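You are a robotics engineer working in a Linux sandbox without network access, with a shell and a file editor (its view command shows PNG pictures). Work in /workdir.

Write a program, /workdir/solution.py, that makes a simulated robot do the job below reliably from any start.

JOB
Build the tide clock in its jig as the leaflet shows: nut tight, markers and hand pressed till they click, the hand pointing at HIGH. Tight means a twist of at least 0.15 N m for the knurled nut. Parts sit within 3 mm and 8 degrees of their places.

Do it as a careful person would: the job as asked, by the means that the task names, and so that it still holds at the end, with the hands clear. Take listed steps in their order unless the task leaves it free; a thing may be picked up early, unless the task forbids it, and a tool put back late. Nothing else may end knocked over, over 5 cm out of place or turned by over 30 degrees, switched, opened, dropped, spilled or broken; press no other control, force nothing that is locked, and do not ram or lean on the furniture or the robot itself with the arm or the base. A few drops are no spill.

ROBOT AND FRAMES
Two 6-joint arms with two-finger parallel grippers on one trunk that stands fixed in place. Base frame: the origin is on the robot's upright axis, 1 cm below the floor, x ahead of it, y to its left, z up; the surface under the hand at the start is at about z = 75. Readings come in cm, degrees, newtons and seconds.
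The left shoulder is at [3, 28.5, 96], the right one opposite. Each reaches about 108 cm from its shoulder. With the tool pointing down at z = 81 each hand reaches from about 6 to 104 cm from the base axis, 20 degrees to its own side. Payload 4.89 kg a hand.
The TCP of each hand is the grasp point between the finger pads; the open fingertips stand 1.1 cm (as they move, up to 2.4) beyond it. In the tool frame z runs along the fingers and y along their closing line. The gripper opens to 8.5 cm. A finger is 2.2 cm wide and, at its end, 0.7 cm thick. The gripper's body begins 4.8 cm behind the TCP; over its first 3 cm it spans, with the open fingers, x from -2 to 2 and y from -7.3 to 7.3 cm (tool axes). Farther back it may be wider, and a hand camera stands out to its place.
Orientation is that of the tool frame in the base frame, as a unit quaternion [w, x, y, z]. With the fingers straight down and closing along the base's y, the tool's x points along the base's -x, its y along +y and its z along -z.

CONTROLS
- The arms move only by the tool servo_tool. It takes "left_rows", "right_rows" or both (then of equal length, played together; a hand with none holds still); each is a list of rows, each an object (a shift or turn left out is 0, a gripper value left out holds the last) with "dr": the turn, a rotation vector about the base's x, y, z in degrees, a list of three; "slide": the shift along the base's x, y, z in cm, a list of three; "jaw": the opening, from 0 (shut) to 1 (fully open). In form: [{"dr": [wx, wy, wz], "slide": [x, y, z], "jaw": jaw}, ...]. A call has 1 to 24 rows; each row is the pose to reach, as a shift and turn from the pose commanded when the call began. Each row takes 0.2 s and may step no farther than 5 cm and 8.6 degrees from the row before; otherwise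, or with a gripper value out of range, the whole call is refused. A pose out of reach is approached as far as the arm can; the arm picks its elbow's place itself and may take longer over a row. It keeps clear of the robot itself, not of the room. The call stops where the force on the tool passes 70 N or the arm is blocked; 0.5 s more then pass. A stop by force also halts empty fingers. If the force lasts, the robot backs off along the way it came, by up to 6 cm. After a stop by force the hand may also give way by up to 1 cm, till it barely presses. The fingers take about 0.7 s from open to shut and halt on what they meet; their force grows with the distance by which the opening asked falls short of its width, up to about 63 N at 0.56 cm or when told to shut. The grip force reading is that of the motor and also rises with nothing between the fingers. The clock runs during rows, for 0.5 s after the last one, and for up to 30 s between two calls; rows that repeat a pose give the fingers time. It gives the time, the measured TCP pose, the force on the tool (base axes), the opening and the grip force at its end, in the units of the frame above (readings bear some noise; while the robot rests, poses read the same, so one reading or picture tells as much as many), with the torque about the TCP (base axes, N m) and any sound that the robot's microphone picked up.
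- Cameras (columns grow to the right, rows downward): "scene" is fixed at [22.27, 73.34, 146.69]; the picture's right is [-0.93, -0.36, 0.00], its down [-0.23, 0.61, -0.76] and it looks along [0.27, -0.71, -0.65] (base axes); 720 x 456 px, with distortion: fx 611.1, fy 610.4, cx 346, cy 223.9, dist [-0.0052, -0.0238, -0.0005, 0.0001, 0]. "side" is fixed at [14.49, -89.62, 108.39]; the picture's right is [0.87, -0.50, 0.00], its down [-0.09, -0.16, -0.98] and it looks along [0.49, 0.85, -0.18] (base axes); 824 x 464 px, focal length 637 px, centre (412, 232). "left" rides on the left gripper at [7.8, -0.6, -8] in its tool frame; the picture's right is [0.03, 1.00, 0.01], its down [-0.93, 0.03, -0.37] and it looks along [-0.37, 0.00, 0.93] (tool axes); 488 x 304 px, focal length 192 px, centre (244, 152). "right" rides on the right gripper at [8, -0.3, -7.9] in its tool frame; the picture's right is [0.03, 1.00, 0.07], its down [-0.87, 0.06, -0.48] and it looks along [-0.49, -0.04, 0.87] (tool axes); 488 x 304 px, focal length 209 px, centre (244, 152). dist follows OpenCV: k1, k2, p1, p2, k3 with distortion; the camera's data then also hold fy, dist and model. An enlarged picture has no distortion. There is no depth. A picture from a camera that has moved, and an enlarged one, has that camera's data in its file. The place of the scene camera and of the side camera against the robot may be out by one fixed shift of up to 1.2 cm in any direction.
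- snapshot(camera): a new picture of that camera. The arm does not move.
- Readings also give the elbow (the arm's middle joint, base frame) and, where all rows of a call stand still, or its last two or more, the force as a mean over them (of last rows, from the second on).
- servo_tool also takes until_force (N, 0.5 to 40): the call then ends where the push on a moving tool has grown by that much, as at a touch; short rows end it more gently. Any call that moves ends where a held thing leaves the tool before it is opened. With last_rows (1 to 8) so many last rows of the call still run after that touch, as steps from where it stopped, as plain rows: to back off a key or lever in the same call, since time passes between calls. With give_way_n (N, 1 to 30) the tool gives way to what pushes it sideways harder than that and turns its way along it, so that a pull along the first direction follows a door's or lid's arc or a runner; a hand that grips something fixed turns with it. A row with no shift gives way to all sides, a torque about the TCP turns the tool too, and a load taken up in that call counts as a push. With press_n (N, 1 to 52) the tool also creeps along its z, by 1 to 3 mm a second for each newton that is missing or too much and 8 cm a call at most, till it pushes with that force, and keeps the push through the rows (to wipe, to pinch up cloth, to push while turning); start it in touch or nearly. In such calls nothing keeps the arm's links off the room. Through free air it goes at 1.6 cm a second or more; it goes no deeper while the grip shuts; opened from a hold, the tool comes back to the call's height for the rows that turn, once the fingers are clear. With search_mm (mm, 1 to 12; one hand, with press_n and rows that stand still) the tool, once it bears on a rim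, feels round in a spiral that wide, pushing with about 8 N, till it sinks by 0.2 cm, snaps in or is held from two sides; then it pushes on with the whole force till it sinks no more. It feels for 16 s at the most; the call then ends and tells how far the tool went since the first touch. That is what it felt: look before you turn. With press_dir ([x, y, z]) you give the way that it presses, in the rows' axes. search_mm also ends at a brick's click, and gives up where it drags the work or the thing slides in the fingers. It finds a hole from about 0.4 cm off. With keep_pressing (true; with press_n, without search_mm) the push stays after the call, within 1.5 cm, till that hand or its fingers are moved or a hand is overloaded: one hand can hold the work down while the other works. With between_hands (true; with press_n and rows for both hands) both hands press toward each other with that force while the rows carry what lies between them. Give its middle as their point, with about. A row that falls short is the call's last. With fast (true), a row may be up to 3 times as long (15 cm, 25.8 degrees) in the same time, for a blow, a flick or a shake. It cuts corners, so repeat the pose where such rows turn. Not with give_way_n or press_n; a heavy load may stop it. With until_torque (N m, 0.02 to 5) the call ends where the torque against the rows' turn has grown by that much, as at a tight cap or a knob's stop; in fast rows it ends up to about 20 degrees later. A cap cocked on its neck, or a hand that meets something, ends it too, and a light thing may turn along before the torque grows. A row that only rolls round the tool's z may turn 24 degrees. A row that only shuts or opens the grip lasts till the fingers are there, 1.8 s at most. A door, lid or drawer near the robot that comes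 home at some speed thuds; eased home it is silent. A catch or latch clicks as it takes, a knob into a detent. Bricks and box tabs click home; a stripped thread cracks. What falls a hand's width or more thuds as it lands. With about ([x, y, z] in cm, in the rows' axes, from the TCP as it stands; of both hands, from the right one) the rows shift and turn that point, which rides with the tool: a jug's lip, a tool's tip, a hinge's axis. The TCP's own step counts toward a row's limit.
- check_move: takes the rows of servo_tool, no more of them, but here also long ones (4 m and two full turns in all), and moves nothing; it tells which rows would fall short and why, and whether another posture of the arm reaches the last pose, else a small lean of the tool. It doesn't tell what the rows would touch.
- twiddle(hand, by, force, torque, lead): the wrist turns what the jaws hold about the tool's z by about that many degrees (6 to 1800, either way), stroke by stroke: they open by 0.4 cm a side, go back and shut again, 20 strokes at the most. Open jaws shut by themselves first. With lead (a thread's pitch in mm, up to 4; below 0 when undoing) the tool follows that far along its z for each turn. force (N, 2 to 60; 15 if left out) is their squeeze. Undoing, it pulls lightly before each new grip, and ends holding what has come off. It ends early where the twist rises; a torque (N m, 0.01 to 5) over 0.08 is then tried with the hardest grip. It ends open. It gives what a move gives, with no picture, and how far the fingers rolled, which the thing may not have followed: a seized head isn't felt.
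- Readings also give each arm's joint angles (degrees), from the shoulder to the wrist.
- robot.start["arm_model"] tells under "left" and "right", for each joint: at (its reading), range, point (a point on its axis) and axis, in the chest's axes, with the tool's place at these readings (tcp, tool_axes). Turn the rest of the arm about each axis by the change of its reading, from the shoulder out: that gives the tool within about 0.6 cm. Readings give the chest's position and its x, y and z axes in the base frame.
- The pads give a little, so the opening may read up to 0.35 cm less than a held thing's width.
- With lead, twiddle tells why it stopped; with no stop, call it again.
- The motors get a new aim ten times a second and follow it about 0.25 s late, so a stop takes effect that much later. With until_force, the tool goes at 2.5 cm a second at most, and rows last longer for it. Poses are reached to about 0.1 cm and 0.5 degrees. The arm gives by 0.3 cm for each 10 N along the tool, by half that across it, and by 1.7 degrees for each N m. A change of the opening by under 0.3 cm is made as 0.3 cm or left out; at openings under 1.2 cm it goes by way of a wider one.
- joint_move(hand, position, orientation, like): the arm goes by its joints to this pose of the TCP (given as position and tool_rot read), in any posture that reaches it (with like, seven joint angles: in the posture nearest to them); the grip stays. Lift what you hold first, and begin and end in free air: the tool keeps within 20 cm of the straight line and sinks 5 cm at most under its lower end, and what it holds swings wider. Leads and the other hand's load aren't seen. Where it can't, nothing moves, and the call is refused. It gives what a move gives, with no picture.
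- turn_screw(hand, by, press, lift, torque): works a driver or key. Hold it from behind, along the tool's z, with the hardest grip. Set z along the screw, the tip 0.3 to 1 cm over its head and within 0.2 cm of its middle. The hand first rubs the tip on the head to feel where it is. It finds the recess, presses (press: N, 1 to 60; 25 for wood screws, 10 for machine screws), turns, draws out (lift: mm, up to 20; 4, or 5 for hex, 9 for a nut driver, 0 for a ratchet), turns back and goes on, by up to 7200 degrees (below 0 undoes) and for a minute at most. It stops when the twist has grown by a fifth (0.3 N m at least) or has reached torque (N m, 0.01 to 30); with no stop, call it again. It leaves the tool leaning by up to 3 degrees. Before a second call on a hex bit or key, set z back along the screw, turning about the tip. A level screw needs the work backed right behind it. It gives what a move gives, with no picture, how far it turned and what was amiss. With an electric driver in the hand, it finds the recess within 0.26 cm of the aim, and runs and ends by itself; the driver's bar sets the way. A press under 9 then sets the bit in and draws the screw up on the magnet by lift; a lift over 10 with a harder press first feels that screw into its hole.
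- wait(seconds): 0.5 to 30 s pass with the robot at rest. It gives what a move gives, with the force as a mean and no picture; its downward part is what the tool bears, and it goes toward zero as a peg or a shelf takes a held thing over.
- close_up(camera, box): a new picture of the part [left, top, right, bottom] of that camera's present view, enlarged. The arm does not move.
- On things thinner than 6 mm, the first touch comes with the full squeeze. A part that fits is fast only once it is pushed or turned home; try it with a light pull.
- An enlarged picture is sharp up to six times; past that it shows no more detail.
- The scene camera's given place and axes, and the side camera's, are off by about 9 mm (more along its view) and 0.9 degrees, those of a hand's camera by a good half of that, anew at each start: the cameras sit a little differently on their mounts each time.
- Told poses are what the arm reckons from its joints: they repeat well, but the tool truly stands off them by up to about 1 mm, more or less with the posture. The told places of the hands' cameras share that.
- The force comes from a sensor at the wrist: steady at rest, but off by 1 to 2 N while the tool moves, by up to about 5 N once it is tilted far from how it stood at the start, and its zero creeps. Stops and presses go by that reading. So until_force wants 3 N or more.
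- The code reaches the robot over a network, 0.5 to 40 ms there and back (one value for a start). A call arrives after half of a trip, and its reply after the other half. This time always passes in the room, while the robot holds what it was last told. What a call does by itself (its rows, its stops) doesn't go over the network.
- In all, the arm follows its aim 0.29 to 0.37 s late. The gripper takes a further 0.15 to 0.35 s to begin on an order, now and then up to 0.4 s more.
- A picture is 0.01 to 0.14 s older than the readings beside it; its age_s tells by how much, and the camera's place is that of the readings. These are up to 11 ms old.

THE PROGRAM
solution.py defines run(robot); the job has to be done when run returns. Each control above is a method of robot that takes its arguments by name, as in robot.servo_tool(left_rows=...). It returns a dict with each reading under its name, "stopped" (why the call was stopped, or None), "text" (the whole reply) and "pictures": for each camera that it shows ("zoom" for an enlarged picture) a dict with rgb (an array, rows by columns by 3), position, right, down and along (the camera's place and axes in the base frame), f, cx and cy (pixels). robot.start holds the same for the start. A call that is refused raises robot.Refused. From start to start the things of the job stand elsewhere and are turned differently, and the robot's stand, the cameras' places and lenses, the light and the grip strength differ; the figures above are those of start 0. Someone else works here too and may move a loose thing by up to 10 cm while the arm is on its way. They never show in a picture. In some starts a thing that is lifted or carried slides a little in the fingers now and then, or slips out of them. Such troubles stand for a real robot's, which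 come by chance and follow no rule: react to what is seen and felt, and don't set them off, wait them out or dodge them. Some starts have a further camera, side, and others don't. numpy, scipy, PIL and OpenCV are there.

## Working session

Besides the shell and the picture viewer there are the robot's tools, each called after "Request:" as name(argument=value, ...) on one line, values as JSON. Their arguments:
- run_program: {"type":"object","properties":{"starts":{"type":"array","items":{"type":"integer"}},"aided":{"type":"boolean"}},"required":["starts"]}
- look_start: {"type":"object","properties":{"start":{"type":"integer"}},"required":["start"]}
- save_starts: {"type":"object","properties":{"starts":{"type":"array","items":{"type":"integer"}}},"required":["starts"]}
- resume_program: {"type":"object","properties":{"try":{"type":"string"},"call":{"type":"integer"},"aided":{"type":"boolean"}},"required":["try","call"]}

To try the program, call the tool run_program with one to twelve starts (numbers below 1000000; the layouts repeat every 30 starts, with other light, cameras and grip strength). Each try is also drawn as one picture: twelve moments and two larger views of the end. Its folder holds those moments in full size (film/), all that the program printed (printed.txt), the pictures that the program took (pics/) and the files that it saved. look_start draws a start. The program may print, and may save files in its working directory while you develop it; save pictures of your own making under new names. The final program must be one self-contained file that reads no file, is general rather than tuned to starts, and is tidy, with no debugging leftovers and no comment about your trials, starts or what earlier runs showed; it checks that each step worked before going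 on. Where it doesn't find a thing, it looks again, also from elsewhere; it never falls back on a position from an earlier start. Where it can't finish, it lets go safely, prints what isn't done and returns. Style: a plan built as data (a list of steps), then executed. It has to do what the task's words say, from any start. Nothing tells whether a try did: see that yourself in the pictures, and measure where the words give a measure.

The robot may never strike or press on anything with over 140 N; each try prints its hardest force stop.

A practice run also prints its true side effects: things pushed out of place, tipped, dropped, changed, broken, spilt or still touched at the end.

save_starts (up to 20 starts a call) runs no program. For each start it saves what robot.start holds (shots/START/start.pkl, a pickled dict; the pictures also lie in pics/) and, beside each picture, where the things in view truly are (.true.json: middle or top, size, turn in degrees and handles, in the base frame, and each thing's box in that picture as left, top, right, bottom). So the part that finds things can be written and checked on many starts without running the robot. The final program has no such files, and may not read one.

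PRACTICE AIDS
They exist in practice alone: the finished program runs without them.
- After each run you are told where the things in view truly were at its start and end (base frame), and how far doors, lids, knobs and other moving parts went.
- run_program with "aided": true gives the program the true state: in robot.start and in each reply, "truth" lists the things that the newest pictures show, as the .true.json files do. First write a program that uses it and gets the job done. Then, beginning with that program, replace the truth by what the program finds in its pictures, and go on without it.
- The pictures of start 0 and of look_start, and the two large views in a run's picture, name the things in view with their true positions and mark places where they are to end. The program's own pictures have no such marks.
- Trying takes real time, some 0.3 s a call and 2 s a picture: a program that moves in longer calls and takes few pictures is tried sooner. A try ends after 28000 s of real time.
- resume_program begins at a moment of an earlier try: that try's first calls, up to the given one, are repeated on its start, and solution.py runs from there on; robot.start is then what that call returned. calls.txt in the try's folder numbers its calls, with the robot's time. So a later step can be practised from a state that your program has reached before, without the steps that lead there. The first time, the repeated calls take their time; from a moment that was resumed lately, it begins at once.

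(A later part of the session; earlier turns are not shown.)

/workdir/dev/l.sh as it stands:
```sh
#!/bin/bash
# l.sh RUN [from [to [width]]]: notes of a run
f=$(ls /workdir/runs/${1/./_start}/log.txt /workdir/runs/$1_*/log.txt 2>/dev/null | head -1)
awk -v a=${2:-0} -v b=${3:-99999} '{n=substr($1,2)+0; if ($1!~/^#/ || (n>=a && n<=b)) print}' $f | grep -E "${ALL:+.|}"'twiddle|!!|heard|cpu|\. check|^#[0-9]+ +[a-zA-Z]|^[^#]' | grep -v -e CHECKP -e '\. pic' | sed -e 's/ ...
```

```bash
cd /workdir && cat src/70_job.py src/80_run.py
```

```text
# ---------------------------------------------------------------- the steps of the job

NUT_START, NUT_TORQUE, THREAD_PITCH = 0.85, 0.25, 1.0   # cm over the dial's face, N m, mm
HAND_LOOSE, HAND_SEAT = 1.57, 1.17                      # cm over the dial's face
HARDEST_PRESS = 58.0
ATTEMPTS = 7

Step = collections.namedtuple("Step", "title action arguments", defaults=[()])


def fit_movement(bench):
    part = bring(bench, "movement", None)
    let_go(bench.arm)
    views = from_two_sides(bench, bench.arm, bench.jig.p + 2 * Z, 22, 13)
    part.pose, share = fit(views, part.pose, movement_outline, (0.3, 0.3, 0.3, 3, 3, 3, 0), (8, 4, 2, 2), "hues")
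    off = bench.jig.holding(part.pose)
    note("movement sits", off, share)
    if share < 0.4 or norm(off.p[:2]) > 0.35 or off.p[2] > 0.3 or norm(turn_between(np.eye(3), off.R)) > 4:
        raise Setback("the movement does not sit in the jig's pocket")
    part.fitted = True


def fit_dial(bench):
    seat = Pose(bench.jig.world(Z * (CASE_HEIGHT + DIAL_THICK)), bench.jig.R, bench.scale)
    seat.p[:2] = (seat.p[:2] + bench.parts[0].pose.world(Z * THREAD_TOP)[:2]) / 2
    for _ in range(7):
        bench.park(bench.right)
        bench.arm = bench.left
        try:
            measure_dial(bench, bench.left)
        except Setback:
            find_dial(bench, bench.left)
            measure_dial(bench, bench.left)
        note("dial off", seat.holding(bench.dial))
        if norm(bench.dial.p - seat.p) < 0.3 and norm(turn_between(bench.dial.R, seat.R)) < 2.5:
            return
        move = next_dial_move(bench, seat)
        if move:
            move_dial(bench, *move)
        else:
            coax_dial(bench)
    raise Setback("the dial does not lie in the jig")


def waiting(bench, name):
    """The part of this name that stands at its seat and is not yet made fast, if there is one."""
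    return next((part for part in bench.parts if part.name == name and not part.fitted), None)


def set_in(bench, name, place):
    """Sets a part loosely at its place on the dial, unless it is there already."""
    part = waiting(bench, name)
    if not part:
        part = bring(bench, name, place)
        let_go(bench.arm)
    part.pose = part.seat = bench.seat(place)
    return part


def fit_washer(bench):
    part = set_in(bench, "washer", np.zeros(3))
    if not stands_there(bench.look(bench.arm, part.middle, 19, 6, Z - 0.3 * X), part, 0.5):
        raise Setback("the washer does not lie on the dial")
    part.fitted = True


def feel_nut(arm):
    """The height of the nut's top, felt with the fingers on either side of the spindle."""
    arm.shift(1.5 * Z, stride=0.8)
    arm.set_jaws(1.35)
    arm.shift(-1.5 * Z, stride=0.2, until_force=4)
    top = arm.pose.world(pad_rim(arm.opening))[:, 2].min()
    note("nut top", top - arm.dial.p[2] - arm.dial.s * (WASHER_THICK + NUT_THICK))
    arm.shift(3 * Z, stride=0.8)
    return top


def fit_nut(bench):
    part = waiting(bench, "nut") or bring(bench, "nut", Z * NUT_START)
    arm, height = bench.arm, NUT_START
    R = tool(arm.aim.yaw + 180)
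    if not arm.held:
        bench.travel(arm, pinch(bench.dial.world(4 * Z), R, 0.25, 2 * NUT_RADIUS))
    arm.held = part.grip = None
    part.pose = part.seat = bench.seat(Z * WASHER_THICK)
    for _ in range(7):
        arm.go(pinch(bench.dial.world(Z * (height + 0.48)), R, 0.25, 2 * NUT_RADIUS), stride=0.25,
               opening=2 * NUT_RADIUS + 0.9)
        reply = bench.rig.call("twiddle", hand=arm.side, by=1800, force=20, torque=NUT_TORQUE, lead=THREAD_PITCH)
        arm.aim, height = arm.pose, max(WASHER_THICK, height - 0.3)
        if arm.opening < 2 * NUT_RADIUS * bench.scale - 0.35:
            part.seat = None
            raise Setback("the nut is not on the spindle")
        arm.set_jaws(2 * NUT_RADIUS + 0.9)
        if "torque asked" in str(reply["stopped"]):
            break
    else:
        raise Setback("the nut does not come tight")
    if not -0.2 < feel_nut(arm) - part.pose.world(Z * NUT_THICK)[2] < 0.4:
        raise Setback("the nut is not down on the washer")
    bench.left.dial = bench.right.dial = None
    measure_dial(bench, arm)
    part.fitted = True


def push_till_click(rig, arm, part):
    """Presses down harder and harder till the part has clicked, and eases off again."""
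    start = arm.pose
    unloaded = arm.force[2] - 25 * (start.p[2] - arm.aim.p[2])
    while rig.clicks == part.clicks and arm.force[2] - unloaded < HARDEST_PRESS and start.p[2] - arm.pose.p[2] < 1.0:
        if not arm.shift(-0.3 * Z):
            break
    arm.go(Pose(np.r_[arm.aim.p[:2], arm.pose.p[2]], arm.aim.R), stride=0.8)


def press_home(bench, part, height, travel):
    """Presses a part home with the shut fingers, unless it has clicked already or has more than `travel` to go."""
    rig, arm, top = bench.rig, bench.arm, part.pose.world(Z * height)
    if rig.clicks == part.clicks:
        if bench.touch(arm, top, part) < top[2] + travel:
            note("proud", arm.pose.world(pad_rim(0.0))[:, 2].min() - top[2])
            push_till_click(rig, arm, part)
        note("pressed", arm.pose.world(pad_rim(0.0))[:, 2].min() - top[2])
        arm.shift(3 * Z)
    if rig.clicks == part.clicks:
        part.seat = None
        raise Setback("the %s did not click" % part.name)
    part.fitted = True


def fit_marker(bench, hour, colour):
    press_home(bench, set_in(bench, colour + " marker", HOURS[hour]), HEAD_HEIGHT, 0.6)


def hand_error(bench, view):
    """The angle from HIGH to where the hand on the spindle points."""
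    seat, along = bench.seat(Z * HAND_SEAT), np.linspace(2.2, 4.6, 12)[:, None]
    reddest = max(ring(1.0, 0.0, 180), key=lambda way: tint_at(view, seat.world(along * way + 0.2 * Z)) @ [1.0, 0.2])
    fits = (fit_part([view], "hand", seat.spun(spin), (0.1, 0.1, 0, 0, 0, 5, 0), (8, 4, 2, 2))
            for spin in (0, heading(reddest)))
    hand, share = max(fits, key=lambda found: found[1])
    note("hand", seat.holding(hand), share)
    if share < 0.6:
        raise Setback("the hand is not seen on the spindle")
    return wrap(hand.yaw - seat.yaw)


def grip_on_spindle(bench, arm, middle, radius, sides):
    """Grips the round part whose middle has this pose, with the tool turned from it by one of these angles."""
    width = 2 * radius * bench.scale
    poses = [pinch(middle.p, tool(middle.yaw + side), 0.3, width) for side in sides]
    pose = bench.hover(arm, [pose for pose in poses if abs(arm.roll(pose)) < 140], 2.8, width + 1.2)
    arm.go(pose, stride=0.25)
    arm.set_jaws(0.0)
    if abs(arm.opening - width) > 0.35:
        raise Setback("the part on the spindle was not gripped")


def leave_spindle(arm):
    arm.set_jaws(arm.opening + 1.2)
    arm.shift(3 * Z, stride=0.8)


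def aim_hand(bench, arm, part):
    """Turns the gripped hand till the camera shows it pointing at HIGH."""
    for _ in range(4):
        error = hand_error(bench, arm.picture(part.pose.p, 10))
        if abs(error) < 1.5:
            return
        arm.go(Pose(arm.aim.p, turn(-error * Z) @ arm.aim.R), sweep=3.0)
        part.pose = part.seat = bench.seat(Z * HAND_SEAT)
    raise Setback("the hand could not be aimed")


def fit_hand(bench):
    """Sets the hand on loosely, aims it and presses it home without letting go, for it cannot be turned later."""
    part, seat = set_in(bench, "hand", Z * HAND_LOOSE), bench.seat(Z * HAND_SEAT)
    arm = bench.arm
    part.pose = part.seat = seat.spun(hand_error(bench, bench.look(arm, seat.p, 19, 14, Z - 0.1 * X)))
    if bench.rig.clicks == part.clicks:
        grip_on_spindle(bench, arm, part.pose.shifted(0.8 * bench.scale * Z), HUB_RADIUS, (90, -90, 60, -60))
        aim_hand(bench, arm, part)
        push_till_click(bench.rig, arm, part)
        leave_spindle(arm)
    press_home(bench, part, HUB_HEIGHT, 0.75)


def settle_clock(bench):
    """Feels whether the clock is right down in the jig; if not, it is set in anew by its nut."""
    arm, hand = bench.arm, bench.parts[-1]
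    top = hand.pose.world(Z * HUB_HEIGHT)
    proud = bench.touch(arm, top, hand) - top[2]
    note("hub top", proud)
    arm.shift(3 * Z)
    if proud > 0.27:
        raised = bench.dial.shifted(proud * Z)
        grip_on_spindle(bench, arm, raised.shifted(0.66 * Z), NUT_RADIUS, (0, 180))
        feel_in(bench.rig, {arm: arm.pose.holding(raised)}, bench.dial, POCKET_HEIGHT, 0.1, -0.25)
        leave_spindle(arm)
        raise Setback("the clock does not lie right down in the jig")


def inspect(bench, markers):
    """Checks in a last look that every marker and the hand are as the leaflet shows."""
    view = bench.look(bench.arm, bench.dial.p, 26, 20, Z - 0.1 * X)
    for hour, colour in markers:
        if marker_colour(tint_at(view, bench.dial.world(HOURS[hour] + ring(0.5, 1.3, 12)))) != colour:
            raise Setback("the marker at %d o'clock is not %s" % (hour or 12, colour))
    if abs(hand_error(bench, view)) > 7:
        raise Setback("the hand does not point at HIGH")


def is_at_seat(bench, part):
    if part.kind in ("marker", "hand") and bench.rig.clicks > part.clicks:
        return True
    view, seated = bench.look(bench.arm, part.seat.p, 22, 9), Part(part.kind, part.seat)
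    return stands_there(view, seated) and unlikeness(tint_at(view, seated.middle + ring(0.62)), part.name) < 1.4


def free_hand(bench, arm):
    """Lays down what the hand carries, or else opens it and lifts it off the work."""
    part = arm.held
    if part and arm.squeeze > EMPTY_GRIP:
        arm.shift(Z * np.clip(bench.table + 12 - arm.pose.p[2], 0, 4), stride=0.8)
        lay_down(bench, arm)
        return
    if part:
        part.pose = arm.pose.carrying(part.grip)
        arm.held = part.grip = None
    if arm.pose.p[2] < bench.table + 12:
        arm.set_jaws(arm.opening + 0.6)
        arm.shift(4 * Z, stride=0.8)
        arm.aim = arm.pose


def recover(bench):
    """Frees the hands after a setback and drops what is no longer sure."""
    for arm in bench.rig.arms:
        free_hand(bench, arm)
    for part in [part for part in bench.parts if not part.fitted]:
        if part.seat and part.name in TINTS and is_at_seat(bench, part):
            part.pose = part.seat
        else:
            forget(bench, part)


def assembly(marker_steps):
    """The leaflet's steps in their order."""
    markers = [marker for step in marker_steps for marker in step]
    return [Step("set the movement into the jig", fit_movement),
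            Step("lay the dial over the movement", fit_dial),
            Step("look over the small parts", look_over_parts),
            Step("put the washer on", fit_washer),
            Step("screw the nut tight", fit_nut),
            *(Step("press the %s marker in at %d o'clock" % (colour, hour or 12), fit_marker, (hour, colour))
              for hour, colour in markers),
            Step("press the hand on, pointing at HIGH", fit_hand),
            Step("check that the clock lies in the jig", settle_clock),
            Step("check the finished clock", inspect, (markers,))]


def persist(bench, step):
    """Carries out one step, trying again after setbacks."""
    for attempt in range(ATTEMPTS):
        try:
            if attempt:
                recover(bench)
            return step.action(bench, *step.arguments)
        except bench.rig.mishaps as setback:
            print("%s: %s" % (step.title, setback))
            note("SETBACK", step.title, repr(setback), where(setback))
    raise Setback("could not " + step.title)


def stand_down(bench):
    """Lets go of everything and takes both hands away from the work."""
    for action, arm in itertools.product((free_hand, Bench.park), bench.rig.arms):
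        try:
            action(bench, arm)
        except bench.rig.mishaps as setback:
            print("While standing down: %s" % setback)


def run(robot):
    bench = Bench(robot)
    plan = [Step("find the dial, the jig and the leaflet", take_stock), Step("build the clock", None)]
    try:
        plan = assembly(persist(bench, plan[0]))
        while plan:
            persist(bench, plan[0])
            plan.pop(0)
        print("The tide clock is built.")
    except Setback as setback:
        print("Stopped: %s. Not done: %s." % (setback, "; ".join(step.title for step in plan)))
    finally:
        stand_down(bench)
```

```bash
cd /workdir && ALL=1 dev/l.sh 062.109 2>&1 | cut -c1-200 | sed -n 1,200p | grep -v "^.*felt \[" | tail -120; tail -50 runs/062_start109/solution.py
```

```text
#105 squeeze 11.622
#106 dial in view [0.01 0.09 0. ] [0.63 0.08 0.15] 0.961
#107 . t130.5 L[35.69 0.91 81.52] F[-10.3 0.3 -0.8] T[0.03 0.18 0.11] w7.03 g0.9 R[56.09 1.13 81.64] F[11.1 -0.7 0.4] T[ 0. -0.11 0.08] w7.03 g0.3 
#108 . t132.1 L[35.68 0.93 80.76] F[-10.5 -0.7 -0.6] T[0.09 0.19 0.05] w7.03 g0.7 R[56.05 1.11 80.9 ] F[11.3 -0.3 0.2] T[ 0.04 -0.12 0.01] w7.03 g0.7 
#109 . t133.4 L[35.7 0.93 80.46] F[-10.3 -0.5 -0.9] T[0.1 0.17 0.1 ] w7.03 g1.0 R[56.09 1.14 80.55] F[10.6 -0.7 0.1] T[ 0.06 -0.18 0.06] w7.03 g0.5 
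#110 . t134.6 L[35.66 0.9 80.08] F[-10.1 0. -1.4] T[0.03 0.2 0.1 ] w7.03 g0.4 R[56.06 1.1 80.21] F[10.7 -0.9 0.6] T[ 0.07 -0.14 0.06] w7.03 g0.7 
#111 . t135.8 L[35.71 0.92 79.74] F[-9.4 -0.9 -0.9] T[0.15 0.09 0.05] w7.03 g0.5 R[56.09 1.09 79.86] F[ 9.6 -0.1 0. ] T[ 0. -0.08 0.02] w7.03 g0.9 
#112 . t137.1 L[35.7 0.93 79.34] F[-9.9 -1. -0.6] T[0.1 0.12 0.02] w7.03 g0.0 R[56.09 1.07 79.56] F[10.1 0.3 -0.2] T[-0.01 -0.11 -0.03] w7.03 g0.7 
#113 . t138.3 L[35.65 0.91 79.09] F[-9.6 -0.7 -0.3] T[0.1 0.13 0.06] w7.03 g0.3 R[56.09 1.08 79.18] F[10.2 -0.1 0.5] T[-0.01 -0.08 0.02] w7.03 g1.0 
#114 . t139.5 L[35.71 0.93 78.75] F[-9.2 -1.1 -0.6] T[0.14 0.27 0.04] w7.03 g0.2 R[56.11 1.06 78.87] F[10.9 0.3 0.3] T[-0.03 -0.06 0. ] w7.03 g0.5 
#115 . t140.8 L[35.68 0.9 78.35] F[-10.5 -0.4 -0.8] T[0.11 0.16 0.08] w7.03 g0.4 R[56.08 1.12 78.46] F[10.8 -1.2 0.1] T[ 0.1 -0.13 0.04] w7.03 g0.6 
#116 . t142.0 L[35.71 0.92 77.97] F[-10.3 0. -0.6] T[0.04 0.08 0.06] w7.03 g0.5 R[56.12 1.13 78.09] F[10.6 -0.4 0.2] T[ 0.01 -0.07 0.06] w7.03 g0.4 
#117 . t143.2 L[35.73 0.88 77.86] F[-11.4 -0.2 5.2] T[0.13 0.06 0.05] w7.08 g2.4 R[56.11 1.07 77.91] F[9.8 0. 3.1] T[ 0.03 -0.07 0.02] w7.03 g0.1 
#118 . t144.3 L[35.71 0.87 77.83] F[-8.3 -0.2 4. ] T[0.13 0.05 0.07] w7.03 g1.1 R[56.09 1.08 77.9 ] F[11.1 -0.5 2.7] T[ 0.02 -0.03 0.06] w7.03 g0.5 
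#119 . t145.3 L[35.7 0.86 77.83] F[-8.3 -0.6 4.1] T[0.17 0.05 0.08] w7.03 g1.1 R[56.08 1.08 77.9 ] F[10.9 -0.8 3. ] T[ 0.06 -0.03 0.05] w7.03 g0.6 
#120 . t146.3 L[35.74 0.86 77.81] F[-10.9 -0.1 4.7] T[0.14 0.04 0.08] w7.03 g1.8 R[56.11 1.09 77.88] F[ 8.5 -0.4 2.9] T[-0.02 -0.06 0.08] w7.03 g0.5 
#121 . t150.0 L[35.23 0.86 83.75] F[ 0.6 -0.2 -1.1] T[0.04 0.06 0. ] w7.03 g0.0 R[56.59 1.1 83.7 ] F[-0.4 -0.8 -0.1] T[ 0.11 -0.07 -0.02] w7.03 g0.0 
#123 . t154.8 R[ 39.97 -70.03 114.02] F[0.5 0.2 0.2] T[-0.03 0.08 0. ] w7.03 g0.0 
#125 . t158.4 L[46.08 -0.01 92.36] F[-0.3 -1.5 0.2] T[ 0.22 -0.04 -0.01] w8.51 g0.1 
#128 . t162.5 L[46.62 1.81 92.36] F[ 0.5 -0.3 0.1] T[0.03 0.06 0.03] w8.51 g0.1 
#129 dial measured left <[45.86 1.05 78.38] yaw0.8 tilt0.3> 0.978
#129 dial off <[ 0.02 -0.07 0.09] yaw0.0 tilt0.0>
#129 STEP look over the small parts
#131 . t167.1 L[ 39.98 70.01 113.99] F[-0.4 -1.4 0.2] T[ 0.21 -0.07 0.04] w8.51 g0.0 
#133 . t171.6 R[ 44.64 1.69 117.02] F[0.7 0.2 0.3] T[-0.05 0.09 0.01] w8.51 g0.1 
#136 . t173.5 R[ 50.84 3.51 100.59] F[-0.3 -0.5 0.8] T[ 0.06 -0.07 0. ] w8.51 g0.0 
#139 . t176.7 R[45.76 -0.56 91.12] F[1.1 0.1 1. ] T[-0.05 0.13 0.04] w8.51 g0.1 
#142 . t181.2 R[45.81 1.45 91.21] F[-0.1 -1. -0.2] T[0.12 0. 0.02] w8.51 g0.1 
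#145 . t183.8 R[50.51 2.92 83.78] F[-0.4 -0.3 0.6] T[ 0.05 -0.07 0. ] w8.51 g0.1 
#148 . t185.9 R[43.55 -1.54 82.96] F[ 0.6 0.1 -0.1] T[-0.01 0.08 0. ] w0.0 g37.3 
#149 . t189.2 {'until_force': 4} R[43.54 -1.57 80.78] F[ 0. -0.1 1.2] T[ 0.01 -0.01 0.01] w0.0 g37.5 {'stopped': 'stopped in row 14 (right hand): FORCE'}
#150 . t190.2 R[43.59 -1.52 84.8 ] F[ 0.4 -0.2 0. ] T[ 0.02 0.04 -0.02] w0.0 g37.6 
#150 calibrated right 5 [ 0.29 -0.36 -0.8 -0.8 0.16 0.14] <[45.86 0.96 78.38] yaw0.8 tilt0.2> 0.019 0.847 [-0.22 0.02]
#152 . t192.8 R[ 45.21 -22.71 103.61] F[0. 0.6 0.7] T[-0.09 -0.01 0. ] w8.51 g0.1 
#155 . t195.5 R[ 35.64 -23.53 94. ] F[ 0.5 -0.2 0.7] T[0.03 0.07 0. ] w8.51 g0.1 
#158 . t200.0 R[ 35.54 -24.36 93.98] F[0.5 0.8 0.3] T[-0.1 0.06 -0.02] w8.51 g0.1 
#159 rack <[ 38.32 -23.84 75.77] yaw2.0 tilt0.0> 0.995 -0.158
#161 . t203.9 R[ 47.86 -40.6 101.41] F[0.7 0.3 0.4] T[-0.04 0.1 0. ] w8.51 g0.0 
#164 . t206.0 R[ 57.56 -22.5 101.4 ] F[-0.3 -0.3 0.5] T[ 0.03 -0.06 -0.01] w8.51 g0.1 
#167 . t208.1 R[ 35.52 -18.81 101.43] F[0.6 0.2 0.6] T[-0.03 0.06 0.02] w8.51 g0.0 
#168 scrap (<[ -0.94 -50.54 -1.15] yaw4.1 tilt0.0>, array([14.82, 12.1 , 2.4 ]))
#168 stands marker [-0.21 0.04 0. ] 1.000
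#168 stands marker [-0.21 0.05 0. ] 1.000
#168 stands washer [ 0.03 -0.1 0. ] 1.000
#168 stands marker [ 0.03 -0.02 0. ] 1.000
#168 stands marker [ 0.03 -0.02 0. ] 1.000
#168 stands marker [ 0.03 -0. 0. ] 1.000
#168 stands marker [ 0.03 -0.03 0. ] 1.000
#168 stands marker [ 0.06 -0.03 0. ] 1.000
#168 stands marker [ 0.05 -0.01 0. ] 1.000
#168 stands marker [ 0.01 -0.01 0. ] 1.000
#168 STEP put the washer on
#170 . t211.8 R[48.48 1.26 88.47] F[ 0.2 -0.1 0.6] T[0. 0.03 0.01] w8.51 g0.1 
#171 stands washer [-0.04 0.03 0. ] 0.247
#171 CONTROL washer look False
#173 . t213.3 R[51.81 1.19 89.9 ] F[-0.4 0.8 1. ] T[-0.14 -0.13 0.03] w8.51 g0.1 
#174 stands washer [-0.03 0.02 0. ] 0.320
#174 CONTROL washer False
#177 . t216.2 R[ 28.18 -17.79 80.9 ] F[0.5 0.9 0.8] T[-0.1 0.02 0.03] w3.16 g0.1 
#177 take washer <[ 27.99 -17.93 75.57] yaw0.0 tilt0.0> right <[ 28.2 -17.88 77.9 ] axis-165 tilt165.0> 20.050 3.124 True 0.000
#178 stands washer [ 0.12 -0.04 0. ] 0.696
#179 . t219.6 {'until_force': 4} R[ 28.21 -17.82 77.87] F[-0.1 0.3 0.5] T[-0.06 -0.05 0.03] w3.16 g0.1 
#180 . t221.5 R[ 28.21 -17.82 77.88] F[ 0. -0.1 0.8] T[ 0.01 -0.05 0.01] w2.07 g28.2 
#180 gripped 2.070 2.024
#181 . t223.7 R[ 28.19 -17.88 81.08] F[ 0.4 -0.1 0.7] T[ 0.01 0. -0.02] w2.07 g28.2 
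#183 . t226.0 R[46.14 1.11 84.91] F[-0.1 -0.4 0.6] T[ 0.04 -0.05 0. ] w2.07 g28.1 
#183 bring washer <[46.07 1.09 80.68] axis-149 tilt165.1>
#184 regauge washer [-0.06 -0.02 -0.05] 1.025 0.820
#184 seat [ 0.01 -0.01 0. ] 0.888
#185 . t228.1 R[46.01 1.07 83.63] F[0.1 0.1 1.7] T[-0.01 -0.06 0.02] w2.07 g27.3 
#186 . t229.3 R[45.86 0.95 83.99] F[-0.2 0.4 0.8] T[-0.05 -0.07 0.02] w2.07 g28.0 
#187 . t230.5 R[45.86 0.94 83.98] F[-0.1 0.3 0.8] T[-0.04 -0.06 0.02] w2.88 g0.0 
#188 . t231.6 R[45.9 0.93 85.48] F[0.2 0.8 0.2] T[-0.11 0.01 0.02] w2.88 g0.1 
#188 DROPPED washer [-0.14 -0.1 3.31]
#189 . t232.8 R[45.9 0.93 85.48] F[0.1 0.8 0.1] T[-0.11 0.01 0.02] w1.6 g0.0 
#189 SETBACK put the washer on Setback('the washer slipped out of the fingers') fit_washer fit_washer set_in bring bring feel_in set_jaws play
#190 . t234.0 R[45.9 0.92 85.48] F[0.2 0.7 0.4] T[-0.09 0.01 0.01] w2.21 g0.0 
#191 . t235.9 R[45.86 0.91 89.47] F[ 0.1 -0.5 0. ] T[ 0.06 0. -0.02] w2.21 g0.1 
#193 . t237.8 R[50.19 5.02 89.87] F[-0.5 0.4 1.1] T[-0.04 -0.11 0.03] w8.51 g0.1 
#194 stands washer [0.03 0.06 0. ] 0.864
#196 . t239.9 R[48.61 1.26 88.47] F[0.2 0.4 0.6] T[-0.05 0.04 0. ] w8.51 g0.1 
#197 stands washer [0.06 0.05 0. ] 0.893
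#197 STEP screw the nut tight
#199 . t241.4 R[51.76 1.22 90.7 ] F[0.3 0.3 0.6] T[-0.03 0. 0. ] w8.51 g0.1 
#200 stands nut [ 0.02 -0.01 0. ] 0.507
#200 CONTROL nut False
#202 . t242.8 R[51.91 -5.66 89.87] F[0.2 0.5 0.9] T[-0.09 -0.03 0.02] w8.51 g0.0 
#203 stands marker [0. 0. 0.] 0.000
#203 CONTROL marker False
#205 . t245.3 R[ 32.18 -28.23 85.34] F[0. 0.9 0.5] T[-0.13 0.01 -0.02] w8.51 g0.2 
#208 . t248.9 R[ 29.73 -24.94 85.33] F[ 0.9 -0.8 0.8] T[0.1 0.1 0. ] w8.51 g0.1 
#209 made out nut <[ 29.42 -27.66 74.85] yaw0.0 tilt0.0> 0.872 [ 0.34 -1.03]
#211 . t255.7 R[ 40.01 -70.01 113.97] F[-0.4 0.1 0.5] T[-0.02 -0.05 -0.02] w8.51 g0.0 
#213 . check left hand would fall short: row 23 (row 23: the arm would meet the other arm; short by 0.9 cm and 0.0 degrees; another posture of the arm reaches the last po
#214 . check left hand would fall short: row 22, 23, 24 (row 22: the arm would meet the other arm; short by 6.6 cm and 0.0 degrees; another posture of the arm reaches the
#215 . check left hand would fall short: row 22, 23, 24 (row 22: the arm would meet the other arm; short by 2.9 cm and 0.0 degrees; another posture of the arm reaches the
#216 . check left hand would fall short: row 17, 18, 19, 20, 21, 22, 23, 24 (row 17: the arm would meet the other arm; short by 0.6 cm and 0.0 degrees; another posture of
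#219 . t261.6 L[33.47 10.3 93.43] F[-0.1 -0.8 0. ] T[ 0.11 -0.01 0.01] w3.36 g0.0 
#220 . t265.2 L[ 29.4 -27.71 80.44] F[ 0.2 -1. 0.4] T[0.15 0.02 0.05] w3.36 g0.1 
#220 take nut <[ 29.42 -27.66 74.85] yaw0.0 tilt0.0> left <[ 29.42 -27.66 77.42] yaw0.0 tilt180.0> 61.756 3.304 True 0.000
#221 stands nut [0.05 0.07 0. ] 0.893
#222 . t268.7 {'until_force': 4} L[ 29.41 -27.65 77.43] F[ 0. -0.7 0.6] T[ 0.11 -0.01 0.03] w3.36 g0.0 
#223 . t269.9 L[ 29.4 -27.65 77.44] F[ 0.5 -0.5 0.6] T[0.09 0.07 0.03] w2.21 g23.3 
#223 gripped 2.210 2.204
#224 . t272.1 L[ 29.42 -27.64 80.63] F[ 0.1 -1.3 -1. ] T[0.18 0.01 0.01] w2.21 g23.3 
#226 . t277.0 L[45.92 1.02 85.2 ] F[-0.7 -0.8 -0.5] T[ 0.11 -0.12 0.02] w2.21 g23.1 
#226 bring nut <[45.88 1.04 81.83] yaw150.6 tilt179.9>
#227 regauge nut [0.03 0.08 0.02] 1.028 0.911
#227 seat [ 0.02 0.02 -0. ] 0.873
#228 . t279.1 L[45.92 1. 83.89] F[-0.7 -1.4 0.6] T[ 0.21 -0.11 0.03] w2.21 g23.2 
#229 . t280.6 L[45.86 0.92 83.29] F[ 0. -1.3 0. ] T[ 0.19 -0.02 0.05] w2.21 g23.2 
#230 . t282.2 L[45.89 0.9 82.7 ] F[ 0.1 -1.7 0.5] T[ 0.24 -0.01 0.04] w2.21 g23.5 
#231 . t283.4 L[45.89 0.93 82.3 ] F[ 0. -0.9 0.4] T[ 0.13 -0.01 0.04] w2.21 g23.2 
#232 . t284.6 L[45.88 0.9 81.99] F[ 0.5 -0.9 0.1] T[0.14 0.06 0.03] w2.21 g23.5 
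#233 . t285.9 L[45.88 0.94 81.8 ] F[-1.8 1.2 5.6] T[0.07 0.02 0.05] w2.21 g23.8 
#234 . t286.9 L[45.88 0.96 81.8 ] F[ 0.5 -1.2 4.7] T[0.04 0.04 0.04] w2.21 g23.4 
#235 . t290.3 L[49.11 2.97 81.99] F[ 0.1 0.1 14.9] T[ 0.2 -0.02 0.01] w2.16 g22.9 
#236 . t292.0 L[49.1 2.98 82.01] F[-0.3 -1. 1.4] T[ 0.16 -0.07 0.05] w2.88 g0.1 
#237 . t293.0 L[49.03 3.1 84.3 ] F[-0.1 -1.1 -0.3] T[ 0.17 -0.04 0.01] w2.88 g0.1 
#238 . t294.3 L[49.03 3.09 84.3 ] F[-0.2 -1.1 -0.2] T[ 0.17 -0.05 0.01] w1.68 g0.1 
            if k>=globals().get('_STOP',99): break
            checkpoint(b,str(k),steps=steps,k=k);note('STEP',step[0])
            persist(b,step)
        else: print('DONE');note('DONE')
    except Exception: note(_tb.format_exc()); print(_tb.format_exc()[-100:])
    stand_down(b)

# ---- dev stress: negative controls, and drops just above the seat
_RNG=[None]; _DONE=collections.Counter()
def _rng(b):
    if _RNG[0] is None: _RNG[0]=np.random.default_rng(int(abs(b.jig.p[0])*1000))
    return _RNG[0]
_LATE=globals().get('_LATE') or {'movement':1,'nut':3,'white marker':1,'hand':1}
_feel=feel_in;_BENCH=[None]
def feel_in(rig,grips,seat,entry,enough,lowest):
    arm,grip=next(iter(grips.items()));p=arm.held
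    if p and _DONE[p.name]<_LATE.get(p.name,0):
        _DONE[p.name]+=1;r=_rng(_BENCH[0])
        off=np.r_[r.normal(0,0.17,2),entry+r.uniform(0.3,1.8)]
        carry(rig,grips,seat.shifted(off))
        w=arm.opening;arm.held=None
        arm.set_jaws(w+0.8);arm.shift(1.5*Z);arm.held=p
        note('DROPPED',p.name,off)
        arm.set_jaws(w-0.5)
    return _feel(rig,grips,seat,entry,enough,lowest)
_fm,_fw,_fn,_fh=fit_movement,fit_washer,fit_nut,fit_hand
def fit_movement(b): _BENCH[0]=b;return _fm(b)
def _control(b,kind,place,colour=None):
    _BENCH[0]=b
    if not _DONE['c'+kind]:
        _DONE['c'+kind]=1;p=Part(kind,b.seat(place),colour);p.seat,p.clicks=p.pose,b.rig.clicks
        if kind=='washer': note('CONTROL washer look',stands_there(b.look(b.arm,p.middle,19,6,Z-0.3*X),p,0.45))
        note('CONTROL',kind,is_at_seat(b,p))
def fit_washer(b): _control(b,'washer',np.zeros(3));return _fw(b)
def fit_nut(b): _control(b,'nut',Z*NUT_START);_control(b,'marker',HOURS[3],'white');return _fn(b)
def fit_hand(b):
    if not _DONE['chand']:
        try: note('CONTROL hand seen',hand_error(b,b.look(b.arm,b.seat(Z*HAND_SEAT).p,19,14,Z-0.1*X)))
        except Setback: note('CONTROL hand not seen')
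    _control(b,'hand',Z*HAND_LOOSE);return _fh(b)
_LATE={'washer':1,'white marker':2,'green marker':2,'hand':2}
_bring=bring
def bring(b,name,place):
    p=_bring(b,name,place)
    if name=='nut' and not _DONE['silent']:
        _DONE['silent']=1;a=b.arm;home=a.aim;w=a.opening;d=b.dial.R@[3.2,2.0,0]
        a.go(home.shifted(2.5*Z),home.shifted(2.5*Z+d),home.shifted(d-0.3*Z),stride=0.8);a.held=None
        a.set_jaws(w+0.7);a.shift(3*Z);a.set_jaws(w-0.5);a.go(home.shifted(2.5*Z),home,stride=0.8);a.held=p
        note('DROPPED nut silently')
    return p
```

```bash
cd /workdir && cat src/50_survey.py
```

```text
# ---------------------------------------------------------------- taking stock

OUTLOOKS = ((56, 27), (78, 30), (40, 30), (58, -5), (58, 50), (58, -35))
CALIBRATION = ((32, 0, 0), (22, 70, 30), (22, -70, 30), (15, 0, 12))  # distance, hand's yaw, slant of the view
PATCHES = ((-12, -20), (10, -24), (0, -42), (-14, 18), (8, 18), (0, 0))  # of the bench, from the jig


def find_dial(bench, arm):
    """Looks over the bench for the dial; returns the first sighting of its holes."""
    for x, y in OUTLOOKS:
        view = bench.look(arm, np.array([x, y, bench.table + 4.0]), 54, 44, Z - 0.2 * X, 0.0)
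        for height in (4.7, 1.2):
            dial = spot_dial([view], bench.table + height)
            if dial:
                near = arm.picture(dial.p, 28)
                dial, sureness = orient_dial([near], spot_dial([near], dial.p[2]) or dial)
                sightings = sight_dial(near, dial)
                note("dial", dial, sureness, len(sightings))
                if sureness > 0.25 and sightings:
                    nearer = bench.scale / dial.s if arm.calibrated else 1.0
                    bench.dial = Pose(near.camera.p + nearer * (dial.p - near.camera.p), dial.R, nearer * dial.s)
                    return sightings
    raise Setback("the dial was not found")


def sight_dial(view, dial):
    """The holes that a picture shows, with their pixels."""
    rough, _ = snap(view, dial, dial_outline, 1.6, "darkness")
    pose, share = fit([view], rough, dial_outline, (1, 1, 3, 2, 2, 3, 0), (5, 3, 2, 2), "darkness")
    uv = view.project(pose.world(DIAL_HOLES))
    shown = view.shows(uv)
    return [(view, DIAL_HOLES[shown], uv[shown])] if share > 0.5 and shown.sum() > 6 else []


def calibrate(bench, arm, sightings):
    """Finds how the camera sits on the hand, and the dial's pose and size, from views far and near."""
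    for distance, yaw, slant in CALIBRATION:
        yaw += heading(bench.dial.p - arm.shoulder) / 2
        view = bench.look(arm, bench.dial.p, distance, 20, turn(Z * yaw) @ turn(-slant * Y) @ Z, yaw)
        sightings = sightings + sight_dial(view, bench.dial)
        if sightings:
            bench.dial, _ = solve_mount(sightings, bench.dial)
    if len(sightings) < 4:
        raise Setback("the %s camera lost sight of the dial" % arm.side)
    bench.dial, unrest = solve_mount(sightings, bench.dial, feel_dial(bench, arm))
    views = [sighting[0] for sighting in sightings]
    bench.dial, _ = orient_dial(views, bench.dial)
    arm.white += np.median([tint_at(view, bench.dial.world(ring(5.8))) for view in views], 0)
    note("calibrated", arm.side, len(sightings), arm.mount, bench.dial, unrest, _, arm.white)
    if unrest > 0.2:
        raise Setback("the %s camera's views of the dial do not agree" % arm.side)
    bench.dial = arm.dial = Pose(bench.dial.p, turn(Z * bench.dial.yaw), bench.dial.s)
    bench.scale, arm.calibrated = bench.dial.s, True


def feel_dial(bench, arm):
    point = bench.dial.p + 3.4 * unit((arm.shoulder - bench.dial.p) * [1, 1, 0])
    point[2] = bench.touch(arm, point)
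    arm.shift(4 * Z)
    return point


def spot_jig(bench, arm):
    """The rough pose of the jig, which faces the worker and is told from other boards by its pocket and screws."""
    top, scale = bench.table + JIG_THICK, bench.dial.s
    for step in ((0, -22), (0, 22), (-20, -10), (20, -10)):
        view = bench.look(arm, np.r_[bench.dial.p[:2] + step, top], 54, 44, Z - 0.2 * X, 0.0)
        for board in spot_slabs(view, top, [JIG_HALF * scale] * 2, True):
            jig, share = locate([view], quarter_turns(Pose(board.p, board.R, scale)), jig_outline, 2.5)
            note("jig?", jig, share)
            if share > 0.65:
                return min(quarter_turns(jig), key=lambda pose: abs(pose.yaw))
    raise Setback("the jig was not found")


def from_two_sides(bench, arm, point, distance, size, spread=0.4):
    """Two views of a point, from either side of the arm's way to it."""
    ahead = unit((point - arm.shoulder) * [1, 1, 0])
    above, aside = Z - 0.2 * ahead, spread * np.cross(Z, ahead)
    first = bench.look(arm, point, distance, size, above + aside)
    return [first, bench.look(arm, point, distance, size, above - aside, shun=first.camera.p - point)]


def close_views(bench, point, *framing):
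    """The same by the handier arm, or None where it cannot get there."""
    try:
        return from_two_sides(bench, arm_for(bench, point), point, *framing)
    except NoWay:
        return None


def find_jig(bench, arm):
    views = from_two_sides(bench, arm, bench.jig.p, 30, 30)
    jig, share = locate(views, [bench.jig], jig_outline, 3.0)
    note("jig", jig, share)
    if share < 0.7:
        raise Setback("the jig could not be measured")
    bench.jig, bench.table = jig, jig.p[2] - JIG_THICK * jig.s


def behind_jig(bench):
    """Where an easel would stand if it were set close behind the jig."""
    foot = bench.jig.world([JIG_HALF + 1.5, 0, -JIG_THICK])
    return Pose(foot, bench.jig.R @ turn(-LEAFLET_LEAN * Y))


def find_leaflet(bench, arm):
    guess = behind_jig(bench).shifted(bench.jig.R @ (2.5 * X))
    views = [bench.look(arm, guess.world([13, 0, 0]), 45, 44, bench.jig.R @ [-0.8, side, 0.8]) for side in (0.3, -0.3)]
    pose, share = fit_leaflet(views, guess)
    note("leaflet", bench.jig.holding(pose), share)
    if share < 0.6:
        raise Setback("the leaflet was not found")
    bench.leaflet = pose


def read_leaflet(bench, arm):
    """The marker steps in their order, each a list of (hour, colour)."""
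    view = bench.look(arm, bench.leaflet.world(PLAN_MIDDLE), 36, 10, bench.jig.R @ [-0.8, 0.1, 0.9])
    sheet, _ = snap(view, bench.leaflet, plan_outline, 1.2, "darkness")
    sheet, share = fit([view], sheet, plan_outline, (0.5, 0.5, 0.5, 1, 1, 1, 0), (4, 2), "darkness")
    paper = tint_at(view, sheet.world(PLAN_MIDDLE + box((-2, 0, 2), (-4.4, 4.4), (0,))))
    shades = [tint_at(view, sheet.world(PLAN_MIDDLE + dot + ring(0.08, 0, 8))) - paper
              for dot in HOURS * PLAN_RING / DIAL_RING]
    colours = [marker_colour(shade) for shade in shades]
    view = bench.look(arm, bench.leaflet.world(np.mean(ICONS, (0, 1))), 38, 24, bench.jig.R @ [-0.8, 0.0, 0.8])
    if not view.shows(view.project(bench.leaflet.world(np.vstack(ICONS)))).all():
        raise Setback("the leaflet is partly hidden")
    icons = [{marker_colour(tint_at(view, bench.leaflet.world(icon + ring(0.2, 0, 8))) - paper) for icon in panel}
             for panel in ICONS]
    note("leaflet reads", share, colours, icons, np.array(shades).ravel())
    step_of = {colour: next((k for k, panel in enumerate(icons) if colour in panel), None) for colour in colours}
    if share < 0.6 or None in step_of.values() or sorted(map(colours.count, step_of)) != [1, 1, 2, 4, 4]:
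        raise Setback("the leaflet could not be read")
    return [[(hour, colour) for hour, colour in enumerate(colours) if step_of[colour] == k] for k in range(len(icons))]


def take_stock(bench):
    """Finds the dial, the jig and the leaflet, and returns the leaflet's marker steps."""
    arm = bench.left
    for each in bench.rig.arms:
        each.shift(Z * max(0.0, 112.0 - each.pose.p[2]))
    bench.park(bench.right)
    sightings = find_dial(bench, arm)
    bench.jig = spot_jig(bench, arm)
    bench.leaflet = behind_jig(bench)
    calibrate(bench, arm, sightings)
    bench.pedestal = bench.dial
    find_jig(bench, arm)
    find_leaflet(bench, arm)
    return read_leaflet(bench, arm)


def use(bench, arm):
    """Lets one arm work alone, by its own measure of the dial."""
    bench.park(bench.left if arm is bench.right else bench.right)
    bench.arm = arm
    if not arm.calibrated:
        calibrate(bench, arm, sight_dial(bench.look(arm, bench.dial.p, 48, 24, Z - 0.2 * X), bench.dial))
    elif not arm.dial:
        measure_dial(bench, arm)
    bench.dial = arm.dial


def arm_for(bench, point):
    """The arm at work, or else the other one where it is ready and a point lies beyond the jig on its side."""
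    other = bench.left if bench.arm is bench.right else bench.right
    if other.calibrated and other.sign * (point - bench.jig.p)[1] > JIG_HALF:
        use(bench, other)
    return bench.arm


def measure_dial(bench, arm):
    pose, share = fit_dial_face(from_two_sides(bench, arm, bench.dial.p, 22, 21), bench.dial)
    note("dial measured", arm.side, pose, share)
    if share < 0.5:
        raise Setback("the dial is not where it was")
    bench.dial = arm.dial = pose if pose.tilt > 0.7 else Pose(pose.p, turn(Z * pose.yaw), pose.s)


def patches(bench, near):
    """Views of the bench with their middles, patch by patch outward from a point, from above and then aslant."""
    points = sorted((bench.ground.world([x, y, 1.0]) for x, y in PATCHES), key=lambda point: norm(point - near))
    for slant in ([-0.1, 0, 1], [-0.4, -0.45, 1], [-0.3, 0.45, 1]):
        for point in points:
            try:
                yield bench.look(arm_for(bench, point), point, 36, 32, bench.jig.R @ slant, bench.jig.yaw), point
            except NoWay:
                continue


def examine_slab(bench, slab):
    """The movement, if a black slab turns out to be it in close views."""
    top = slab.p + Z * (0.3 + JIG_THICK * (np.abs(bench.jig.local(slab.p)).max() < JIG_HALF))
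    for _ in range(2):
        views = bench.spans(top) and close_views(bench, top, 22, 13)
        if not views:
            break
        views = [bench.past_dial(view, top) for view in views]
        pose, share = make_out_movement(views, Pose(top - 1.5 * Z, slab.R, bench.scale))
        note("movement", pose, share)
        if share < 0.42 or norm(pose.world(1.5 * Z) - top) < 2.2:
            return Part("movement", pose) if share > 0.57 else None
        top = pose.world(1.5 * Z)
    return None


def find_movement(bench):
    """Looks over the bench for the movement, lying flat or else standing on an edge."""
    half, handled = CASE_HALF * bench.scale + 0.1, bench.last_seen is not None
    flat, on_edge = (1.2, (half, half)), (5.5, (half, 1.0))
    near, bench.last_seen = bench.last_seen if handled else bench.jig.world([-15, 15, 0]), None
    for count, (view, _) in enumerate(patches(bench, near)):
        for height, halves in (flat, on_edge) if handled or count >= len(PATCHES) else (flat,):
            for slab in spot_slabs(view, bench.table + height, halves, False):
                part = examine_slab(bench, slab)
                if part:
                    bench.parts = [part]
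                    return part
    raise Setback("the movement was not found")


def find_rack(bench, arm):
    scale, top = bench.scale, bench.table + RACK_THICK * bench.scale
    middle = (RACK_DEEP + TRAY_END) / 2
    for x, y in ((-2, -24), (-12, -24), (-12, 0)):
        view = bench.look(arm, bench.jig.world([x, y, 0]), 38, 36, Z - 0.1 * X, bench.jig.yaw)
        view.hide(bench.jig.world(np.vstack([JIG_BOARD, *JIG_FITTINGS])))
        for board in spot_slabs(view, top - 0.4, scale * np.array([RACK_DEEP - middle, RACK_WIDE]), True):
            guesses = [Pose(pose.world([-middle, 0, 0.4]), pose.R, scale) for pose in quarter_turns(board)]
            rack, share = locate(from_two_sides(bench, arm, board.p, 28, 28), guesses, rack_outline, 2.5)
            note("rack", rack, share, rack.p[2] - top)
            if share > 0.75:
                bench.rack = rack
                return
    raise Setback("the rack was not found")


def note_spots(bench, view, middle):
    """Brings the list of small things up to date for all that a view shows."""
    known = [(bench.leaflet, SHEET)] + [bench.scrap_tray] * bool(bench.scrap_tray)
    known += [(part.pose, body) for part in bench.parts for body in BODIES[part.kind]
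              if body is not CASE and body is not HANGER]
    seats = [Part("marker", Pose(bench.rack.world(hole), None, bench.scale)) for hole in RACK_HOLES]
    seats.append(Part("washer", Pose(bench.rack.world(WASHER_POST), None, bench.scale)))
    ground, fresh = Obstacles(bench.floors()), []
    for spot in spots_in(view, middle, 30):
        uv = view.project(spot.p)
        if any(depth_in(view, *thing, uv) > 0 for thing in known) or not bench.spans(spot.p):
            continue
        seat = min(seats, key=lambda seat: norm(view.on_plane(uv, seat.middle) - seat.middle))
        if norm(view.on_plane(uv, seat.middle) - seat.middle) < 0.7:
            if not any(other.seat is seat for other in fresh) and stands_there(view, seat):
                seat.colour = head_colour(view, seat.pose) if seat.kind == "marker" else None
                spot.p, spot.seat, spot.name = seat.middle, seat, seat.name
            else:
                spot.vain_looks = 1
        if not spot.seat:
            spot.p = view.on_plane(uv, Z * (ground.top(spot.p + 8 * Z) + 0.8))
            spot.vain_looks = max(old.vain_looks for old in bench.spots + [spot] if same_spot(spot, old, 0.7))
        fresh.append(spot)
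    bench.spots = fresh + [old for old in bench.spots if not view.shows(view.project(old.p + ring(2.0, 0, 8))).all()
                           and all(norm((old.p - new.p)[:2]) > 1.3 for new in fresh)]


def stands_there(view, part, least=0.6):
    """Whether a picture shows at least this share of the part's outline at its pose."""
    outline = head_outline if part.kind == "marker" else None
    reach = max(3, round(0.2 * view.pixels_per_cm(part.pose.p)))
    pose, share = fit_part([view], part.kind, part.pose, (0.1, 0.1, 0, 0, 0, 0, 0), (reach, 3, 2), outline)
    note("stands", part.name, pose.p - part.pose.p, share)
    return share > least and norm(pose.p - part.pose.p) < 0.35


def strike_off(bench, part):
    """Drops the spots that a part accounts for, but not a close neighbour of another colour."""
    body = Obstacles([(part.pose, body) for body in BODIES[part.kind]])
    strangers = [spot for spot in bench.loose_spots()
                 if min(unlikeness(spot.tint, part.name), unlikeness(spot.tint, "stem")) > 1.5]
    bench.spots = [spot for spot in bench.spots if body.distance(spot.p[None])[0] > (0.2 if spot in strangers else 0.7)]


def seek(bench, name):
    """Finds a loose part by name, looking over more and more of the bench and at ever less likely spots.

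    One that lies on the dial comes first, for it is in the way.
    """
    near, bench.last_seen = bench.rack.p if bench.last_seen is None else bench.last_seen, None
    for count, patch in enumerate(itertools.chain([None], patches(bench, near))):
        if patch:
            note_spots(bench, *patch)
        for _ in range(3):
            likely = [spot for spot in bench.spots if spot.doubt(name) < 1.1 + 0.08 * count]
            if not likely:
                break
            spot = min(likely, key=lambda spot: (spot.p[2] < bench.dial.p[2], spot.doubt(name)))
            part = spot.seat or examine(bench, spot)
            known, spot.name, spot.vain_looks = spot.name, None, spot.vain_looks + 1
            if not part:
                if known:
                    break
                continue
            strike_off(bench, part)
            if part.name == name:
                bench.parts.append(part)
                return part
            bench.spots.append(Spot(part.middle, np.array(TINTS[part.name]), 1.0, part.name))
    bench.spots = []
    raise Setback("no %s was found" % name)


def examine(bench, spot):
    """The loose part that a spot turns out to be, or None."""
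    size = 12 if unlikeness(spot.tint, "hand") < 1.1 else 7
    views = close_views(bench, spot.p, 19, size, (0.35, -0.55, 0.25)[spot.vain_looks % 3])
    part = views and make_out(views, spot, Obstacles(bench.floors()), bench.scale)
    return part if part and all(norm(part.middle - other.middle) > 0.6 for other in bench.parts) else None


def look_over_parts(bench):
    use(bench, bench.right)
    find_rack(bench, bench.right)
    views = list(itertools.islice(patches(bench, bench.ground.world(-50 * Y)), 3))
    outermost = views[0][0].reduced(2)
    outermost.hide(bench.rack.world(np.vstack([RACK_BLOCK + Z, TRAY])))
    bench.scrap_tray = spot_scrap_tray(outermost, bench.ground)
    note("scrap", bench.scrap_tray and (bench.jig.holding(bench.scrap_tray[0]), np.ptp(bench.scrap_tray[1], axis=0)))
    for view, point in views:
        note_spots(bench, view, point)
```

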